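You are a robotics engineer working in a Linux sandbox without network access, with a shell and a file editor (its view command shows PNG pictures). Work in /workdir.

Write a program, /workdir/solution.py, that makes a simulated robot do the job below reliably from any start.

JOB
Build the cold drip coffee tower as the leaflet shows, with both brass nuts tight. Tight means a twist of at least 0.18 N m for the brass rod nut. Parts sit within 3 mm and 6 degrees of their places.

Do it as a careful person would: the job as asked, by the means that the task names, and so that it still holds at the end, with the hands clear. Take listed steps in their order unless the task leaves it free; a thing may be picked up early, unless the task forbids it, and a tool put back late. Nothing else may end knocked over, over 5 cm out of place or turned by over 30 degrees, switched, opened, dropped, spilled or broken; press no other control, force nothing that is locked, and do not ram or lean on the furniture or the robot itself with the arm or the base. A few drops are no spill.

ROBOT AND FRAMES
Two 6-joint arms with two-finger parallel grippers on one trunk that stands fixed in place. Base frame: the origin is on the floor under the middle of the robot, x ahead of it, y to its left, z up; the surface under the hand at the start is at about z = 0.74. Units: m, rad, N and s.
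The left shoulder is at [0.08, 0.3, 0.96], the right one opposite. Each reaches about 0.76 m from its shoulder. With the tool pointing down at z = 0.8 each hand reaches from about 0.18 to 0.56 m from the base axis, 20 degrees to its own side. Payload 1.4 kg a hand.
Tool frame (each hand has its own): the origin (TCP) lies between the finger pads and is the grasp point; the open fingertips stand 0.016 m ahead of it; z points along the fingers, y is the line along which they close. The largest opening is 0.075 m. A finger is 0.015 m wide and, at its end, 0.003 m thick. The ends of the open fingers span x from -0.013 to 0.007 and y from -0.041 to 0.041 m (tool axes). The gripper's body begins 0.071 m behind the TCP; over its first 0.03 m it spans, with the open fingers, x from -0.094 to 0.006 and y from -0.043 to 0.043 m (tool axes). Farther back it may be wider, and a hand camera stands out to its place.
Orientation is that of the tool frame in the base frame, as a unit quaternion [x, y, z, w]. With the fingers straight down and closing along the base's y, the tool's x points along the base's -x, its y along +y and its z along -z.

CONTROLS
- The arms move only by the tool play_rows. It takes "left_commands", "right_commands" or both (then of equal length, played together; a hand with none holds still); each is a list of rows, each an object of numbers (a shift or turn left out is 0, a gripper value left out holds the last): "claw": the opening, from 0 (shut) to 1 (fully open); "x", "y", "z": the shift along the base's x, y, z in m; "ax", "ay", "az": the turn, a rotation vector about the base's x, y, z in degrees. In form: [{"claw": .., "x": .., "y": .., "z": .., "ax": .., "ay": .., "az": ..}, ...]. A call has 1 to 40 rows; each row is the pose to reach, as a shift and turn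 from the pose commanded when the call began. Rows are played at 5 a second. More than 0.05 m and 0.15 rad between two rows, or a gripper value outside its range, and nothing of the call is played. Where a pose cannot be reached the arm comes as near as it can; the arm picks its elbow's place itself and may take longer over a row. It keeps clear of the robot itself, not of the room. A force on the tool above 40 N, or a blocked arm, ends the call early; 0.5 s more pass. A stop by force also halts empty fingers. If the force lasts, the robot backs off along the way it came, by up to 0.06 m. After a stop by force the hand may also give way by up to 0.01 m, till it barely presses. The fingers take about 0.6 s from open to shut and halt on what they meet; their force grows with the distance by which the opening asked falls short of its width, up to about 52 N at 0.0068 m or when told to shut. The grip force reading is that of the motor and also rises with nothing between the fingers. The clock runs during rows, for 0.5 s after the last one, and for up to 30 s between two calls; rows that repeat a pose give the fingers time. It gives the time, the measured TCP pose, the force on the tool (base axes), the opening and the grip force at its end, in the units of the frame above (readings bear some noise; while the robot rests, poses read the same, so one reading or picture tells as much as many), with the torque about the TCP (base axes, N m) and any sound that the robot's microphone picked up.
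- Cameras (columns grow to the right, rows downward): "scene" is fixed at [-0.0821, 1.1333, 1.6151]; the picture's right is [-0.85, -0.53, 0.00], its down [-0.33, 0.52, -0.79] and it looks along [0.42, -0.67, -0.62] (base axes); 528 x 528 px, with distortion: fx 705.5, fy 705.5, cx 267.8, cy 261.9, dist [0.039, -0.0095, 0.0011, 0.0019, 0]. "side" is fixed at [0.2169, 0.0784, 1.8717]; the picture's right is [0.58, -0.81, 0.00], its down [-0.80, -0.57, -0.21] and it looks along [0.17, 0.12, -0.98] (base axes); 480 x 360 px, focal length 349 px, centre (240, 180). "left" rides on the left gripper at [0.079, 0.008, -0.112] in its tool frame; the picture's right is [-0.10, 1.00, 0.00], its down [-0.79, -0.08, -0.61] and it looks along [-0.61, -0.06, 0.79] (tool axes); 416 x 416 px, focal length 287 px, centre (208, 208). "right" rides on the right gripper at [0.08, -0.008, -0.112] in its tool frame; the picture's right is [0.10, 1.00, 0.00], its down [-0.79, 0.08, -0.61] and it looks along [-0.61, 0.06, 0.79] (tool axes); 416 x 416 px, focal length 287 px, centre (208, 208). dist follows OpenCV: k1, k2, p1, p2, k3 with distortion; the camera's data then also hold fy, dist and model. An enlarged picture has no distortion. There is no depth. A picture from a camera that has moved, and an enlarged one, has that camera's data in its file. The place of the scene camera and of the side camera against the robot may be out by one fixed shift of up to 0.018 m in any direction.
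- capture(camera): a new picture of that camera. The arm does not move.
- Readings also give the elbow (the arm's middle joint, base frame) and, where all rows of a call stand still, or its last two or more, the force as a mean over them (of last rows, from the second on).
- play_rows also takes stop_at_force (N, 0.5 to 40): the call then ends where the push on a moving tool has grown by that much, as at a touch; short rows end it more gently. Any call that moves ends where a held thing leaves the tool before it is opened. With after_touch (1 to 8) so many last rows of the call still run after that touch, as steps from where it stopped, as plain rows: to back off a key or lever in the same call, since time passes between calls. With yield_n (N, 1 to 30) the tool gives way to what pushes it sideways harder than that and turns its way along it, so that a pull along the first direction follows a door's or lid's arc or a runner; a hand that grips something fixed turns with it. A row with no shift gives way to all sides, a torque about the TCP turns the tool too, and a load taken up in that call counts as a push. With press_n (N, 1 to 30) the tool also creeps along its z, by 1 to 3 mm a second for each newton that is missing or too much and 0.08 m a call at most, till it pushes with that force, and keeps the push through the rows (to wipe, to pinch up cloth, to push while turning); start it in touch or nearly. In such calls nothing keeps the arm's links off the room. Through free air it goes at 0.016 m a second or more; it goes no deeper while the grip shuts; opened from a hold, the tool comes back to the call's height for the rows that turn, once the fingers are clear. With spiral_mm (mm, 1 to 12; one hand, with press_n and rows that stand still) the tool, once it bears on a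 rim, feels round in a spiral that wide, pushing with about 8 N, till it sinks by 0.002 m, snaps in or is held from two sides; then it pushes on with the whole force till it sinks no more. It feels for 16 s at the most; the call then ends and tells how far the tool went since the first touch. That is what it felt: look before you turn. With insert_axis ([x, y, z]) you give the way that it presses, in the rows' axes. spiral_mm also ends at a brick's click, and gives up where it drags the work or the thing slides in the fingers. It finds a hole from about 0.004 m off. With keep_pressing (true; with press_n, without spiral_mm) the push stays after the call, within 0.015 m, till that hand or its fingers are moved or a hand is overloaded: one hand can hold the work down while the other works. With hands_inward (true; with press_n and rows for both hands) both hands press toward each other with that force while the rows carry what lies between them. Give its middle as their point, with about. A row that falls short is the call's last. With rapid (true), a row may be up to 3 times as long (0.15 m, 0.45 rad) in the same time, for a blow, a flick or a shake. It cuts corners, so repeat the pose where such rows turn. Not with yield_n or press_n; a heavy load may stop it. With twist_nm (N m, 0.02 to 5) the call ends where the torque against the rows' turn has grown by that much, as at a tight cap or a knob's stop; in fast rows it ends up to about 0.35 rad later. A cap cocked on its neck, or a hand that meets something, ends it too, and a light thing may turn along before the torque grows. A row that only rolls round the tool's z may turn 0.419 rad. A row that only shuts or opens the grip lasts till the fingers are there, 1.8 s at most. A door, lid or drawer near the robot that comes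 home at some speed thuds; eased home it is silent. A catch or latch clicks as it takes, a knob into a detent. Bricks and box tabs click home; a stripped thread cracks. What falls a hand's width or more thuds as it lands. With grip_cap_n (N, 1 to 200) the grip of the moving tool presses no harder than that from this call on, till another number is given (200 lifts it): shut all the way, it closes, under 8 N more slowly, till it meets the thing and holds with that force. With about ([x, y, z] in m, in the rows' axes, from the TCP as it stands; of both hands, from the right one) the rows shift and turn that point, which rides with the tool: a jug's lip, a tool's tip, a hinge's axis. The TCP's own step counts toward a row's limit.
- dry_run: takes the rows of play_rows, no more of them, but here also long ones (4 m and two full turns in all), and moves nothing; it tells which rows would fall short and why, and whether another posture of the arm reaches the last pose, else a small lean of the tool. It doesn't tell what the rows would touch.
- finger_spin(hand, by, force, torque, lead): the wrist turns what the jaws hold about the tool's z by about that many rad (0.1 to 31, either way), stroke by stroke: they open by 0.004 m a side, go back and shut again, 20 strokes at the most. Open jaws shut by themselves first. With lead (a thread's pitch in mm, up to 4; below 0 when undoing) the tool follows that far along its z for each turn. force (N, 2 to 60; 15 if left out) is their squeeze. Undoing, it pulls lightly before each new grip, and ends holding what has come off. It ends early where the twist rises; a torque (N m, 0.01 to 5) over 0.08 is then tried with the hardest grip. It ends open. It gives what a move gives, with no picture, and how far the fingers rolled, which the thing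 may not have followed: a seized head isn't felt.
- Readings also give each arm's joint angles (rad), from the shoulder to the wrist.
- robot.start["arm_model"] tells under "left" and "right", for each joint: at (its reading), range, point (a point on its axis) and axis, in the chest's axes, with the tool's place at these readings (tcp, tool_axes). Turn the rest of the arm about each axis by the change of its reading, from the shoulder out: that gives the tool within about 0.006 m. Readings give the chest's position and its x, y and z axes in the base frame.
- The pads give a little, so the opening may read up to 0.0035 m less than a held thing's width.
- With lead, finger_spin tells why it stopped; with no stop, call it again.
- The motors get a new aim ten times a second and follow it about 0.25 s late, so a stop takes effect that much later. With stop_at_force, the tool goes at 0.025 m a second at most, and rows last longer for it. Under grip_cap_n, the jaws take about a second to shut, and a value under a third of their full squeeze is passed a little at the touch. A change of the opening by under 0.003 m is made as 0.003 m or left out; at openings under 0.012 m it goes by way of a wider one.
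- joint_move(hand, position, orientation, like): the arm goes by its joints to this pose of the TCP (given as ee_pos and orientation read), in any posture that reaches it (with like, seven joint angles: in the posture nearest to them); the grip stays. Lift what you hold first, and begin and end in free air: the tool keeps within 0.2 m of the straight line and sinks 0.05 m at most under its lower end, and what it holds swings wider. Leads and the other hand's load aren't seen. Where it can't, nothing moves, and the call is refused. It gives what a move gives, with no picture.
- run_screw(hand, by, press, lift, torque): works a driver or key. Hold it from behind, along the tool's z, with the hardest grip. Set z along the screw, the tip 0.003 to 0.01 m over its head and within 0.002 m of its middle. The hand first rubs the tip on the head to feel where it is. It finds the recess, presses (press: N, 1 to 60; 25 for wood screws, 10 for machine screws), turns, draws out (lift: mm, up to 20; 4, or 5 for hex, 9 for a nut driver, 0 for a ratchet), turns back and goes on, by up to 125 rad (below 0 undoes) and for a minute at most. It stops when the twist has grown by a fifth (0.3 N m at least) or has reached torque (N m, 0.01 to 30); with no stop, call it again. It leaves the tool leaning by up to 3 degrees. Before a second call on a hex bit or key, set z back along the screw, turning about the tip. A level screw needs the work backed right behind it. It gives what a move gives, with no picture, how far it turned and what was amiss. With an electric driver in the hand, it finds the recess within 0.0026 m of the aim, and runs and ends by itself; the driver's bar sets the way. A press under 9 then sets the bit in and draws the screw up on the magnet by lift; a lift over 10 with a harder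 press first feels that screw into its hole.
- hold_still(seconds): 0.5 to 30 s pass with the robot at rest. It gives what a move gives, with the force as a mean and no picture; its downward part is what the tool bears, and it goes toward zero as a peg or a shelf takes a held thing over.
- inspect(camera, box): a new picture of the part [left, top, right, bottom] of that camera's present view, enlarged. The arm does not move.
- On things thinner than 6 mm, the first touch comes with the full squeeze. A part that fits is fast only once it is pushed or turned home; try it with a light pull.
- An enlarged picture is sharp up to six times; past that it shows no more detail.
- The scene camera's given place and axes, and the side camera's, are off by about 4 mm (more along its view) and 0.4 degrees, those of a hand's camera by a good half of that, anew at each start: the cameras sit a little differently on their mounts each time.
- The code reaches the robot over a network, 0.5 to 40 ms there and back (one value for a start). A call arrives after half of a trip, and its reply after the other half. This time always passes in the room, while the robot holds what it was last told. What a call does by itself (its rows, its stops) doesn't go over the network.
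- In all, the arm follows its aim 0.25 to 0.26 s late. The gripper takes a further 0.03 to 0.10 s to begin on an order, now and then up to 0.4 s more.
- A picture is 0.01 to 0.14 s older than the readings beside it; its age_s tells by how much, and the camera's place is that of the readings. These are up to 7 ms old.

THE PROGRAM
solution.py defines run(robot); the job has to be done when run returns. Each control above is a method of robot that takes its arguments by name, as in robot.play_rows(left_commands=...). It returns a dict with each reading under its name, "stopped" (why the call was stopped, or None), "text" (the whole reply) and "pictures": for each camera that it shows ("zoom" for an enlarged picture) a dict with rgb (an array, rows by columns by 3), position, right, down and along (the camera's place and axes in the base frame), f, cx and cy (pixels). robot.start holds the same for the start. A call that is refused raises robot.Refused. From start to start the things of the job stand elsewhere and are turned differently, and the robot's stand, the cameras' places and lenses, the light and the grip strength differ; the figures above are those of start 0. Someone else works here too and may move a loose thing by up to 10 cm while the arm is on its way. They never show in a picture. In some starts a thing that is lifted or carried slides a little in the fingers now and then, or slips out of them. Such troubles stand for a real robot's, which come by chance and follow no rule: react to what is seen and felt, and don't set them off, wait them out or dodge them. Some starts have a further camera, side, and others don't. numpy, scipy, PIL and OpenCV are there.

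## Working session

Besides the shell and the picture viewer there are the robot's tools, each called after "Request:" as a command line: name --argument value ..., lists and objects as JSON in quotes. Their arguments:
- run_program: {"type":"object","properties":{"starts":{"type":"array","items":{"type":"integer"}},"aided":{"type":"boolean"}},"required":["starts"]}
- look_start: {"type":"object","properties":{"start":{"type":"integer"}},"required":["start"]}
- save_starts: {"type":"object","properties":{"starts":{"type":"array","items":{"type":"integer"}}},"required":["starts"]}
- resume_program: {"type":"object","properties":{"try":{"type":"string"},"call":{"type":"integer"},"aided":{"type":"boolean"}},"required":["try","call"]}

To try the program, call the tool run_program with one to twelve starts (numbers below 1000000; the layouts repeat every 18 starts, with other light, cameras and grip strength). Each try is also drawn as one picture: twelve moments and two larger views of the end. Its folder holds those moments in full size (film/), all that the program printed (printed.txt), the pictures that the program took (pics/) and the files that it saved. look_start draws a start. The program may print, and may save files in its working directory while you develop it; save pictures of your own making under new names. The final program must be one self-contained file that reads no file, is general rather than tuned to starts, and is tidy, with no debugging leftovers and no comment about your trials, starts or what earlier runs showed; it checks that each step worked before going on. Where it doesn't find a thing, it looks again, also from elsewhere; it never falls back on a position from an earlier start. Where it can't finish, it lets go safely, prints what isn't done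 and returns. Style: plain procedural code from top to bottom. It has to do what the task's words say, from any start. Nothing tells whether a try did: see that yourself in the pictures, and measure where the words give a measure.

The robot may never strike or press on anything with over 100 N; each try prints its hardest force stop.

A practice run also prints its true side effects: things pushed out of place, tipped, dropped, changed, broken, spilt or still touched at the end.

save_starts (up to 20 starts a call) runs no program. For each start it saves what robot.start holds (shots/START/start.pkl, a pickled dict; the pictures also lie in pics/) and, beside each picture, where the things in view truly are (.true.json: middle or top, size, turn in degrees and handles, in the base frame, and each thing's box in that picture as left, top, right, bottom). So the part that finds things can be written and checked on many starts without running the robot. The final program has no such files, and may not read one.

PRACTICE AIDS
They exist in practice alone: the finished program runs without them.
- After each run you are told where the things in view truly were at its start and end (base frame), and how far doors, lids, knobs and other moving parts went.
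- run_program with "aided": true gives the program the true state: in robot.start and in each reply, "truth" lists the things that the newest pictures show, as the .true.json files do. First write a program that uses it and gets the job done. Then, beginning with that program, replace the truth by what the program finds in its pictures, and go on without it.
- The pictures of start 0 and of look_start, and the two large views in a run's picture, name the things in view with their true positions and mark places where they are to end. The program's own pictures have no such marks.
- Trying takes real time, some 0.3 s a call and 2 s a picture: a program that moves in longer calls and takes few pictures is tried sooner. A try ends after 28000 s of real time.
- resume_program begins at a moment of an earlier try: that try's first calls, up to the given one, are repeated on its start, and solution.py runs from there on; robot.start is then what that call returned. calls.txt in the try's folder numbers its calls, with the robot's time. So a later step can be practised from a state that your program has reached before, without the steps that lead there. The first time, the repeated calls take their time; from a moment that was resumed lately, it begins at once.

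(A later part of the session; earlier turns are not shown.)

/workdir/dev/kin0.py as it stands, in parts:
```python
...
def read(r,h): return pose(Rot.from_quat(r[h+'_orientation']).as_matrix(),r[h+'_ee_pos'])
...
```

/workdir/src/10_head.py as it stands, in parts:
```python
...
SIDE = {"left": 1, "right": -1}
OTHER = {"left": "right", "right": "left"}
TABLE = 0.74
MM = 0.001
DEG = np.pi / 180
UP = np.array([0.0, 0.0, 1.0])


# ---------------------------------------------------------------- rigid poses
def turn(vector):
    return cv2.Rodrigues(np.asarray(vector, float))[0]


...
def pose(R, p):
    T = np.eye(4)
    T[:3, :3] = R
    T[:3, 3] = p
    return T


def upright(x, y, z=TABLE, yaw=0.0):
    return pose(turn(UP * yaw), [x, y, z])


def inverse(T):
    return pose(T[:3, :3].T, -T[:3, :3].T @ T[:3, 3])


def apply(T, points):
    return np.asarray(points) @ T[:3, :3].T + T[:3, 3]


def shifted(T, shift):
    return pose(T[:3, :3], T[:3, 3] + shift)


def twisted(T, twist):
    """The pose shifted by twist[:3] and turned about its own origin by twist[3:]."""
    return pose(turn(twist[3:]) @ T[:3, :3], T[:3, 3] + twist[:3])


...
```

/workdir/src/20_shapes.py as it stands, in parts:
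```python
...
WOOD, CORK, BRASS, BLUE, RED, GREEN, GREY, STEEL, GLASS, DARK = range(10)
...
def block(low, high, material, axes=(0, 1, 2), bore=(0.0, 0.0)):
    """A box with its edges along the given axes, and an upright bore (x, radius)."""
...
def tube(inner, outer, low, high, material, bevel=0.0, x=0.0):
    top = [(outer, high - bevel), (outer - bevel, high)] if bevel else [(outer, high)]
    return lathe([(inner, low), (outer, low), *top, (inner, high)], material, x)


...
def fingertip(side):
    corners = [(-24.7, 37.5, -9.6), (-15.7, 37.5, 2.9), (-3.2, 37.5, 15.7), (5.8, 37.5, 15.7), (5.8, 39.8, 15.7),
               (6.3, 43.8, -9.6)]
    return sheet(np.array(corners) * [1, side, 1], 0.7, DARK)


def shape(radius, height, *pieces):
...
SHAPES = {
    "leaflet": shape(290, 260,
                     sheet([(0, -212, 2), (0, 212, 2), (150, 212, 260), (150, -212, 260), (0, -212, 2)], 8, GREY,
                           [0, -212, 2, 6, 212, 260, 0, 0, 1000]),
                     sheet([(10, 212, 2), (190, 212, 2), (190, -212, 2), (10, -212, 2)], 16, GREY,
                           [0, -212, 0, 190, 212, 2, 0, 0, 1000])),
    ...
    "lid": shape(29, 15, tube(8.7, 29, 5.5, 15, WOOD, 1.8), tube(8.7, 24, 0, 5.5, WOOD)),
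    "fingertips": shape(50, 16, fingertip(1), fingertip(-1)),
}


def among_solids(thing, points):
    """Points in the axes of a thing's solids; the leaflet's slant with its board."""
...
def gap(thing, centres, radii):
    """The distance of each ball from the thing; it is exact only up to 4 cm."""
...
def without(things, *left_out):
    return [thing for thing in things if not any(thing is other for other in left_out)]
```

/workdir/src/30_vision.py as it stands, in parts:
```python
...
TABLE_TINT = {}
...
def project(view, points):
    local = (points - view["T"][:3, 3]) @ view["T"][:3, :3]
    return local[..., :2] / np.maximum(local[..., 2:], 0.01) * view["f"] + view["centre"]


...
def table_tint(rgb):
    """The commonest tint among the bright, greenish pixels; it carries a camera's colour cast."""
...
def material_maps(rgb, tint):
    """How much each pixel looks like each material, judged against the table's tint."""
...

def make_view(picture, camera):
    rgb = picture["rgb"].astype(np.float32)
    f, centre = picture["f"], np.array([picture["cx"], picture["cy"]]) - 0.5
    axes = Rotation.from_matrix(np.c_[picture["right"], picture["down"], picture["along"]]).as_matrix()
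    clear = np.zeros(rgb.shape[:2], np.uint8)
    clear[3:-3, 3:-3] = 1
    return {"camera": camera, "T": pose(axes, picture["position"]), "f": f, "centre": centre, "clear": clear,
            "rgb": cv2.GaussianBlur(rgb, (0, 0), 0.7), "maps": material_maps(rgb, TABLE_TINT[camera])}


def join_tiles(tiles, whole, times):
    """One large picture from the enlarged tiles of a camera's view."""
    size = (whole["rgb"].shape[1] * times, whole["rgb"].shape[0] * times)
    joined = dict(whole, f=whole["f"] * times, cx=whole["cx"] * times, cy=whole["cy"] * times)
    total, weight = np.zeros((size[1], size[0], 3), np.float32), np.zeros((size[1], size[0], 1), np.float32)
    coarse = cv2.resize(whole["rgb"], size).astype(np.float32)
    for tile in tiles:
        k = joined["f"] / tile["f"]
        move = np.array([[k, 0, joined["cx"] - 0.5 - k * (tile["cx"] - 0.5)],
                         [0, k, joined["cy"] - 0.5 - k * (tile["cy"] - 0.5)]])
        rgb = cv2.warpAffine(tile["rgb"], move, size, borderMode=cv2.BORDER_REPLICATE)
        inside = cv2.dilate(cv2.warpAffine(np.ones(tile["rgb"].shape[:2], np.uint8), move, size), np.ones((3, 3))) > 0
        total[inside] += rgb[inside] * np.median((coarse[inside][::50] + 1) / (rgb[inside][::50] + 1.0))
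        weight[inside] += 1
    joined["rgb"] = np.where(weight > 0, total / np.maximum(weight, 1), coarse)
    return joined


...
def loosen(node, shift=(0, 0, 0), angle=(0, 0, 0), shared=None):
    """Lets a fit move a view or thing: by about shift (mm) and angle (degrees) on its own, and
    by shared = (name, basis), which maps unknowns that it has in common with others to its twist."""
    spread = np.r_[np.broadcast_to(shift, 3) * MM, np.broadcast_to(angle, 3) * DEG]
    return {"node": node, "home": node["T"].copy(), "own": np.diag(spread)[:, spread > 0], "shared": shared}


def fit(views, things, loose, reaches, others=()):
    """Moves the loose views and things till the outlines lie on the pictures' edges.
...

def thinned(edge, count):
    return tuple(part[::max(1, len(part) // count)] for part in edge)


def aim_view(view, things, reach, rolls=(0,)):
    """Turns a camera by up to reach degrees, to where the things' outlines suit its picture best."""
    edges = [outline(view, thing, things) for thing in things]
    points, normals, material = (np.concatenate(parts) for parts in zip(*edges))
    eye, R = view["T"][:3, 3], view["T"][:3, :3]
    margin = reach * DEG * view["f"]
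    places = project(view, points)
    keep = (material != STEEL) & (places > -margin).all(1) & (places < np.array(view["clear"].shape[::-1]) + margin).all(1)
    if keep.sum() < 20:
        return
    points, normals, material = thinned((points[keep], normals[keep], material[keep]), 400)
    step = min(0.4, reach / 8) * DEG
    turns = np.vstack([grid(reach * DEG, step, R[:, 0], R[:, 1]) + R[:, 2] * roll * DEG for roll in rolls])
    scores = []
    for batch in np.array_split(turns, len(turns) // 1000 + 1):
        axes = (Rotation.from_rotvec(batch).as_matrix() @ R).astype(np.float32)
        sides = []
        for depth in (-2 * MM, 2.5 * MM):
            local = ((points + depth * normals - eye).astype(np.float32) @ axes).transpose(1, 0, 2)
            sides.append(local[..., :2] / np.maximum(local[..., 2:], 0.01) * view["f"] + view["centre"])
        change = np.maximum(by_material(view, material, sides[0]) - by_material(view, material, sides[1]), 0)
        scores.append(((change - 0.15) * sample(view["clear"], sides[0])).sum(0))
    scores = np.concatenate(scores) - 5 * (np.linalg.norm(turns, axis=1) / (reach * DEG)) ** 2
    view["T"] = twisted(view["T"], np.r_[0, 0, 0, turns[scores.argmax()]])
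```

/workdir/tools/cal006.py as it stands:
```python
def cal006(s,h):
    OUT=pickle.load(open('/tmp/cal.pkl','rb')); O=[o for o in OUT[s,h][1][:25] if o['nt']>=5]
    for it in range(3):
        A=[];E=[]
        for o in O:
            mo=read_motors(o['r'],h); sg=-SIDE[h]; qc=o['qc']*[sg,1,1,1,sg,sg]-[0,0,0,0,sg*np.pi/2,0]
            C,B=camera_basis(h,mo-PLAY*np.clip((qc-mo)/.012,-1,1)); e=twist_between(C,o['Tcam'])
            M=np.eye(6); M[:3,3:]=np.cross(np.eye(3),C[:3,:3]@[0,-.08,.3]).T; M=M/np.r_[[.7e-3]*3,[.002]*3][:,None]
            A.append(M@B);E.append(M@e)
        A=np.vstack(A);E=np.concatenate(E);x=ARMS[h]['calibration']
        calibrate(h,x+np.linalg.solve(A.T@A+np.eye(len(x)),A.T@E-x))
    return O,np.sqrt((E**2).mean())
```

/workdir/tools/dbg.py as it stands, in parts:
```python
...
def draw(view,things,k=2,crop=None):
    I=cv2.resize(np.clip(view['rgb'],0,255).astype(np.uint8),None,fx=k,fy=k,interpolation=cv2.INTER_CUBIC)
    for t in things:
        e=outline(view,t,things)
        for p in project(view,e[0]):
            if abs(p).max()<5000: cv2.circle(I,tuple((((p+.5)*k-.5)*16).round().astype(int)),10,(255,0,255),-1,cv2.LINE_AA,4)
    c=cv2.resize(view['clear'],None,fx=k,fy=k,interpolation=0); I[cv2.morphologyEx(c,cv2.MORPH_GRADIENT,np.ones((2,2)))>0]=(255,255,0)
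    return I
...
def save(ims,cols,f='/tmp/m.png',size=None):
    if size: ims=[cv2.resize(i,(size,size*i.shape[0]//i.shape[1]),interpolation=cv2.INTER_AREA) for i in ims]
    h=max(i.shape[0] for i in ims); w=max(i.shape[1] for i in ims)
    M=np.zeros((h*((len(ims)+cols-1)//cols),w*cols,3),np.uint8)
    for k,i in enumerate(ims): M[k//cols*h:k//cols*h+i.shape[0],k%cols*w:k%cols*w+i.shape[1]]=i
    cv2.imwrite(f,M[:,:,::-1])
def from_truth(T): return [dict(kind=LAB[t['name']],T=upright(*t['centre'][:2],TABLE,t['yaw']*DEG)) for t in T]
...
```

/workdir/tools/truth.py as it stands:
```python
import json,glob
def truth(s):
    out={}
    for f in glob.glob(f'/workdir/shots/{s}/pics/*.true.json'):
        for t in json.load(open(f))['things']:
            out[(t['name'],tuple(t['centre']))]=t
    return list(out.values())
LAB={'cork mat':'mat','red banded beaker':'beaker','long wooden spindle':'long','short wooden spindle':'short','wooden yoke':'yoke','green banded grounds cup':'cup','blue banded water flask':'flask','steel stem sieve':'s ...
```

```bash
cd /workdir
python3 - <<'E'
f='/workdir/src/10_head.py'; s=open(f).read()
s=s.replace('''def shifted(T, shift):
    return pose(T[:3, :3], T[:3, 3] + shift)
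''','''def shifted(T, shift):
    return pose(np.eye(3), shift) @ T


def tool_pose(p, heading, tilt):
    """A tool that closes on a level line and points down, tilted toward its heading."""
    return pose(turn(UP * heading) @ turn([0, np.pi - tilt, 0]), p)
''').replace('UP = np.array([0.0, 0.0, 1.0])\n','UP = np.array([0.0, 0.0, 1.0])\nRANDOM = np.random.default_rng(1)\n')
s=s.replace('''def apply(T, points):
    return np.asarray(points) @ T[:3, :3].T + T[:3, 3]
''','''def apply(T, points):
    return np.asarray(points) @ T[:3, :3].T + T[:3, 3]


def apply_each(poses, points):
    return points @ np.swapaxes(poses[..., :3, :3], -1, -2) + poses[..., None, :3, 3]
''')
open(f,'w').write(s)
f='/workdir/src/20_shapes.py'; s=open(f).read()
s=s.replace('''    "fingertips":''','''    "trunk": shape(460, 700, block((-90, -440, 70), (155, 440, 155), DARK), tube(0, 35, 155, 700, DARK, 0, -50)),
    "fingertips":''').replace('''fingertip(-1)),
}
''','''fingertip(-1)),
}
TRUNK = {"kind": "trunk", "T": upright(0, 0)}
THINGS = []
''')
open(f,'w').write(s)
E
cat > src/40_arm.py <<'E'
# ---------------------------------------------------------------- the arms' kinematics
# Angles: yaw, shoulder, elbow, wrist pitch, wrist swing, roll. "links" are where the links truly
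# stand; the motors' readings differ from them by the gears' play and by calibrated offsets.

UPPER_ARM = 0.264
FOREARM = np.array([-0.06, 0.0, 0.245])
WRIST = 0.074
TOOL = np.array([0.044, 0.0, 0.1663])
CHAIN = ((2, (0.02, 0, 0)), (1, (0, 0, UPPER_ARM)), (1, FOREARM), (1, (0, 0, WRIST)), (0, (0, 0, 0)), (2, TOOL))
JOINT_LOW = np.array([-2.3, -1.45, 0.33, -1.49, -1.45, -2.0])
JOINT_HIGH = np.array([2.3, 2.0, 2.9, 1.52, 1.45, 2.0])
PLAY = np.array([4.7, 1.1, 0.6, 1.0, 2.7, 1.7]) * 1e-3
# Likely sizes of the calibration's unknowns: joint offsets, twist of the arm's mount, shift of
# the hand, turn of its camera about the fingertips, sag of three joints per metre of lever.
SPREAD = np.r_[0.02, 0.02, 0.02, 0.04, 0.04, 0.05, [0.005] * 3, 0.006, 0.02, 0.002,
               [0.002] * 3, [0.004] * 3, 0.02, 0.03, 0.06]
ARMS = {}


def chain(angles):
    """The frames at the six joints' far ends, from the shoulder; the last is the tool's."""
    angles = np.asarray(angles)
    T, frames = np.eye(4), []
    for i, (axis, link) in enumerate(CHAIN):
        a, b = (axis + 1) % 3, (axis + 2) % 3
        step = np.zeros(angles.shape[:-1] + (4, 4))
        step[..., 3, 3] = step[..., axis, axis] = 1
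        step[..., a, a] = step[..., b, b] = np.cos(angles[..., i])
        step[..., b, a] = np.sin(angles[..., i])
        step[..., a, b] = -step[..., b, a]
        step[..., :3, 3] = step[..., :3, :3] @ np.array(link, float)
        T = T @ step
        frames.append(T)
    return np.stack(frames, -3)


def jacobian(frames, point):
    """The twist of a point on the tool for a unit turn of each joint."""
    axes = np.array([frames[i, :3, axis] for i, (axis, _) in enumerate(CHAIN)])
    pivots = np.array([apply(frames[i], -np.array(link)) for i, (_, link) in enumerate(CHAIN)])
    return np.vstack([np.cross(axes, point - pivots).T, axes.T])


def solve_joints(hand, tools):
    """Link angles for tool poses; for poses out of reach, they lie beyond the joints' ends."""
    T = inverse(ARMS[hand]["mount"]) @ tools @ inverse(ARMS[hand]["hand"])
    x, z = T[..., :3, 0], T[..., :3, 2]
    wrist = T[..., :3, 3] - T[..., :3, :3] @ TOOL
    yaw = np.arctan2(wrist[..., 1], wrist[..., 0])
    out = np.stack([np.cos(yaw), np.sin(yaw), 0 * yaw], -1)
    pitch = np.arctan2((z * out).sum(-1), z[..., 2]) % (2 * np.pi)
    swing = np.arcsin(np.clip((z * np.cross(out, UP)).sum(-1), -1, 1))
    swing_axis = out * np.cos(pitch)[..., None] - UP * np.sin(pitch)[..., None]
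    roll = np.arctan2((np.cross(swing_axis, x) * z).sum(-1), (swing_axis * x).sum(-1))
    r = (wrist * out).sum(-1) - 0.02 - WRIST * np.sin(pitch)
    h = wrist[..., 2] - WRIST * np.cos(pitch)
    fore = np.linalg.norm(FOREARM)
    bend = np.arccos(np.clip((r * r + h * h - UPPER_ARM ** 2 - fore ** 2) / (2 * UPPER_ARM * fore), -1, 1))
    shoulder = np.arctan2(r, h) - np.arctan2(fore * np.sin(bend), UPPER_ARM + fore * np.cos(bend))
    elbow = bend - np.arctan2(FOREARM[0], FOREARM[2])
    return np.stack([yaw, shoulder, elbow, pitch - shoulder - elbow, swing, roll], -1)


def joint_room(hand, links):
    """How far the joints stay inside their ends; below 0, the posture is out of reach."""
    motors = links - ARMS[hand]["calibration"][:6] * SPREAD[:6]
    return np.minimum(np.minimum(motors - JOINT_LOW, JOINT_HIGH - motors).min(-1), links[..., 2] - JOINT_LOW[2])


def levers(angles):
    """How far the hand's weight hangs out from the shoulder, elbow and wrist."""
    frames = chain(angles)
    return -jacobian(frames, apply(frames[5], [-0.044, 0, -0.15]))[2, 1:4]


def offsets(hand, angles):
    values = ARMS[hand]["calibration"] * SPREAD
    return values[:6] + np.r_[0, values[18:] * levers(angles), 0, 0]


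def calibrate(hand, calibration):
    arm, values = ARMS[hand], calibration * SPREAD
    arm["calibration"] = calibration
    arm["mount"] = twisted(arm["given_mount"], values[6:12])
    arm["hand"] = pose(np.eye(3), values[12:15])
    arm["camera"] = pose(turn(values[15:18]), 0) @ arm["given_camera"]


def links_now(hand):
    return ARMS[hand]["gears"] + offsets(hand, ARMS[hand]["gears"])


def frames_at(hand, links):
    frames = ARMS[hand]["mount"] @ chain(links)
    frames[..., 5, :, :] = frames[..., 5, :, :] @ ARMS[hand]["hand"]
    return frames


def tool_now(hand):
    return frames_at(hand, links_now(hand))[5]


def camera_basis(hand, gears):
    """The hand camera's pose, and its twist for a unit change of each of the calibration's unknowns."""
    frames = frames_at(hand, gears + offsets(hand, gears))
    camera = frames[5] @ ARMS[hand]["camera"]
    joints = jacobian(frames, camera[:3, 3])
    carriers = []
    for frame in (ARMS[hand]["mount"], frames[5]):
        carriers.append(np.kron(np.eye(2), frame[:3, :3]))
        carriers[-1][:3, 3:] = np.cross(frame[:3, :3].T, camera[:3, 3] - frame[:3, 3]).T
    return camera, np.hstack([joints, *carriers, joints[:, 1:4] * levers(gears)]) * SPREAD


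def read_pose(reply, hand):
    return pose(Rotation.from_quat(reply[hand + "_orientation"]).as_matrix(), reply[hand + "_ee_pos"])


def read_motors(reply, hand):
    """The motors' angles, sharpened by the finer reading of the tool's position."""
    q, s = np.array(reply[hand + "_joint angles"]), -SIDE[hand]
    angles = np.array([s * q[0], q[1], q[3], q[4], s * (q[5] - np.pi / 2), s * q[6]])
    frames = ARMS[hand]["given_mount"] @ chain(angles)
    J = jacobian(frames, frames[5, :3, 3])[:3]
    return angles + J.T @ np.linalg.solve(J @ J.T + 0.02 * np.eye(3), reply[hand + "_ee_pos"] - frames[5, :3, 3])


def set_up_arm(start, hand):
    points = np.array(start["arm_model"][hand]["point"])
    shoulder = np.round(start["chest position"], 3) + [points[0, 0], points[0, 1], points[1, 2]]
    ARMS[hand] = arm = {"given_mount": pose(np.eye(3), shoulder), "held": None, "opening": start[hand + "_opening"],
                        "given_camera": inverse(read_pose(start, hand)) @ lens_of(start["pictures"][hand])["T"],
                        "drag": np.zeros((2, 6)), "usual_drag": np.zeros((2, 6))}
    arm["gears"] = arm["aim"] = read_motors(start, hand)
    calibrate(hand, np.zeros(len(SPREAD)))


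E
cat > src/45_body.py <<'E'
# ---------------------------------------------------------------- the room that an arm takes up

# A finger's cross-sections in mm: z, x from, x to, thickness.
FINGER = np.array([(-72, -95, 8, 24), (-58, -85, 8, 24), (-50, -58, 7, 24), (-10, -25, 6, 6.5), (3, -16, 6, 4.5),
                   (16, -3, 6, 2.4)])


def balls(a, b, radius):
    count = int(np.linalg.norm(np.subtract(b, a)) / max(1.3 * radius, 5)) + 2
    return np.c_[np.linspace(a, b, count), np.full(count, radius)] * MM


def finger_balls(side, levels):
    rows = []
    for z in levels:
        low, high, radius = (np.interp(z, FINGER[:, 0], column) for column in FINGER.T[1:] * [[1], [1], [0.5]])
        rows.append(balls((low + radius, side * radius, z), (high - radius, side * radius, z), radius))
    return np.vstack(rows)


# Convex pieces: the frame that carries each, the side to which it opens, and its balls.
BODY = [(1, 0, balls((0, 0, -190), (0, 0, 0), 42)),
        (2, 0, balls((60, 0, -245), (0, 0, -215), 50)),
        (2, 0, balls((0, 0, -215), (0, 0, 0), 40)),
        (3, 0, np.vstack([balls((0, 0, -74), (-50, 0, -20), 42), balls((0, 0, 0), (-55, 0, 0), 40)])),
        (5, 0, balls((-44, 0, -170), (-44, 0, -115), 34)),
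        (5, 0, balls((-20, 0, -126), (80, 0, -122), 11)),
        (5, 0, balls((86, -8, -121), (86, 8, -121), 17)),
        (5, 0, np.vstack([balls((-83, y, -85), (-6, y, -85), 15) for y in (-31, -11, 11, 31)]))]
BODY += [(5, side, finger_balls(side, levels))
         for levels in ((-60, -50, -38, -28, -20, -14, -10), (-10, -5, 0, 4, 8, 12, 14.7)) for side in (1, -1)]
BODY_RADII = np.concatenate([piece[:, 3] for _, _, piece in BODY])


def body_at(hand, links, opening):
    """The centres of the balls, piece by piece."""
    frames = frames_at(hand, links)
    return [apply_each(frames[..., frame, :, :], piece[:, :3] + [0, side * opening / 2, 0])
            for frame, side, piece in BODY]


def room_around(centres, radii, things):
    """For each set of balls, its least distance from the things, up to 4 cm."""
    least = np.full(centres.shape[:-2], 0.04)
    flat = centres.reshape(-1, 3)
    flat = flat[flat[:, 2] < TABLE + 0.4]
    for thing in things:
        if (np.abs(flat[:, :2] - thing["T"][:2, 3]).max(1) < SHAPES[thing["kind"]]["radius"] + 0.09).any():
            least = np.minimum(least, gap(thing, centres, radii).min(-1))
    return least


def clearance(hand, links, opening, things):
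    """For each posture, how near the arm comes to the things, the trunk or the table.
    Fingertips are meant to go near the table, so their height counts tenfold."""
    centres = np.concatenate(body_at(hand, links, opening), -2)
    height = (centres[..., 2] - BODY_RADII - TABLE) * np.where(BODY_RADII < 6 * MM, 10, 1)
    return np.minimum(height.min(-1), room_around(centres, BODY_RADII, things + [TRUNK]))


def arms_apart(hand, links, other_links):
    large = BODY_RADII > 11.5 * MM
    own, other = (np.concatenate(body_at(h, q, 0.075), -2)[..., large, :]
                  for h, q in ((hand, links), (OTHER[hand], other_links)))
    squares = (own ** 2).sum(-1)[..., None] + (other ** 2).sum(-1) - 2 * own @ other.T
    return (np.sqrt(np.abs(squares)) - BODY_RADII[large] - BODY_RADII[large, None]).min((-1, -2))


def travel_clearance(hand, links):
    """The clearance of an arm under way, with its load, also from the other arm."""
    arm = ARMS[hand]
    things = without(THINGS, arm["held"])
    tools = frames_at(hand, links)[..., 5, :, :]
    least = np.minimum(clearance(hand, links, arm["opening"], things), tools[..., 2, 3] - TABLE - 0.016)
    if arm["held"]:
        points = SHAPES[arm["held"]["kind"]]["points"]
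        load = apply_each(tools @ arm["grip"], points[RANDOM.integers(len(points), size=100)])
        least = np.minimum(least, np.minimum(room_around(load, 0.0, things + [TRUNK]), load[..., 2].min(-1) - TABLE))
    return np.minimum(least, arms_apart(hand, links, links_now(OTHER[hand])))


def joint_path(corners, step):
    """Postures along straight legs in joint space, so near that nothing moves much over step between two."""
    lengths = np.r_[0, np.cumsum(np.linalg.norm(np.diff(corners, axis=0) * [0.6, 0.6, 0.4, 0.3, 0.25, 0.15], axis=1))]
    at = np.linspace(0, lengths[-1], int(lengths[-1] / step) + 2)
    return np.column_stack([np.interp(at, lengths, column) for column in np.transpose(corners)])


def plan_path(hand, goal):
    """The corners of a short way to a posture that keeps clear of everything, or None."""
    ends = np.array([links_now(hand), goal])
    end_room, end_points = travel_clearance(hand, ends), frames_at(hand, ends)[:, 5, :3, 3]
    ways = [ends]
    for size in np.linspace(0.1, 1.3, 500):
        detour = RANDOM.uniform([-0.2, -1, -0.4, -0.7, -0.2, -0.2], [0.2, 0, 0.9, 0.5, 0.2, 0.2], (2, 6)) * size
        stops = ends + (ends[::-1] - ends) * RANDOM.uniform(0, 0.7, (2, 1)) ** 2 + detour
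        if joint_room(hand, stops).min() > 0.03:
            ways.append(np.vstack([ends[0], stops, goal]))
    best, best_shortfall = None, 0.018
    for way in sorted(ways, key=lambda corners: len(joint_path(corners, 0.01))):
        path = joint_path(way, 0.012)
        away = np.linalg.norm(frames_at(hand, path)[:, 5, None, :3, 3] - end_points, axis=2)
        wanted = np.minimum(0.03, (end_room - 0.003 - 0.2 * np.abs(end_room) + 0.2 * away).min(1))
        room = travel_clearance(hand, path)
        if (room >= wanted).all():
            return way
        if (wanted - room).max() < best_shortfall and (room > np.minimum(wanted, 0.4 * wanted)).all():
            best, best_shortfall = way, (wanted - room).max()
    return best


E
python3 - <<'E'
f='/workdir/src/30_vision.py'; s=open(f).read()
a=s.index('def make_view'); b=s.index('def join_tiles')
s=s[:a]+'''def lens_of(picture):
    axes = Rotation.from_matrix(np.c_[picture["right"], picture["down"], picture["along"]]).as_matrix()
    return {"T": pose(axes, picture["position"]), "f": picture["f"], "size": np.array(picture["rgb"].shape[1::-1]),
            "centre": np.array([picture["cx"], picture["cy"]]) - 0.5}


def make_view(picture, camera):
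    """A picture made ready for fitting; "clear" marks the pixels that may be used."""
    rgb = picture["rgb"].astype(np.float32)
    clear = np.zeros(rgb.shape[:2], np.uint8)
    clear[3:-3, 3:-3] = 1
    return dict(lens_of(picture), camera=camera, clear=clear, rgb=cv2.GaussianBlur(rgb, (0, 0), 0.7),
                maps=material_maps(rgb, TABLE_TINT[camera]))


def cover(view, centres, radii):
    """Takes the convex hull of some balls out of a view's clear part."""
    R, eye = view["T"][:3, :3], view["T"][:3, 3]
    around = np.array([(np.cos(a), np.sin(a), 0) for a in np.arange(8) * np.pi / 4]) @ R.T
    points = (centres[:, None] + np.reshape(radii, (-1, 1, 1)) * around)[(centres - eye) @ R[:, 2] > 0.03]
    if len(points):
        cv2.fillConvexPoly(view["clear"], cv2.convexHull(project(view, points.reshape(-1, 3)).astype(np.int32)), 0)


'''+s[b:]
s=s.replace('''def thinned(edge, count):
    return tuple(part[::max(1, len(part) // count)] for part in edge)
''','''def thinned(edge, count):
    keep = np.argsort(np.arange(len(edge[0])) * 0.618034 % 1)[:count]
    return tuple(part[keep] for part in edge)
''').replace('(places < np.array(view["clear"].shape[::-1]) + margin)','(places < view["size"] + margin)')
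open(f,'w').write(s)
E
cat > /tmp/a.py <<'E'
exec(open('/workdir/tools/dbg.py').read()); exec(open('/workdir/tools/cal006.py').read())
L=pickle.load(open(f'runs/007_start13/log.pkl','rb')); h='right'
for c in L['start']['pictures']: TABLE_TINT[c]=table_tint(L['start']['pictures'][c]['rgb'])
set_up_arm(L['start'],h)
v=make_view(L['start']['pictures'][h],h); v['T']=ARMS[h]['given_camera']; t=dict(kind='fingertips',T=np.eye(4))
fit([v],[t],[loosen(t,6)],(6,6,4,3,2,1.5,1.5)); print(t['T'][:3,3]/MM); ARMS[h]['given_camera']=inverse(t['T'])@v['T']; calibrate(h,np.zeros(21))
print(cal006(13,h)[1],ARMS[h]['calibration']*SPREAD*1e3)
things=from_truth(L['start']['truth']); C={}
for c in ('scene','side'):
    v=make_view(L['start']['pictures'][c],c); aim_view(v,things,2); fit([v],things,[loosen(v,15,.5)],(8,6,4,3)); C[c]=v['T']
ims=[]
for k in (0,3,5,8,11,15,18,22,27,33):
    g=L['grip'][k]; q=read_motors(g['r'],h); q=q+offsets(h,q)
    for c in ('scene','side'):
        v=make_view(g['pics'][c],c); v['T']=C[c]
        for P,(_,_,B) in zip(body_at(h,q,g['r'][h+'_opening']),BODY): cover(v,P,B[:,3])
        v['rgb']=255*(v['rgb']/255)**.6
        if c=='scene' or k in (3,15,27): ims.append(draw(v,[],1))
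for g in [g for g in L['grip'] if h in g['pics']][:2]:
    q=read_motors(g['r'],h); v=make_view(g['pics'][h],h); v['T']=camera_basis(h,q)[0]
    for P,(_,_,B) in zip(body_at(h,q+offsets(h,q),g['r'][h+'_opening']),BODY): cover(v,P,B[:,3])
    ims.append(draw(v,[],1))
save(ims,5,size=390)
E
python3 /tmp/a.py
```

```text
[1.84 0.71 1.49]
1.0184918797278084 [ -0.49   6.45   0.08  10.56   4.13 -32.5    2.59   1.83  -4.69   0.69 -17.2   -0.     0.18  -0.31  -4.78   2.24   0.74  -0.15  15.36  19.45  -2.75]
```

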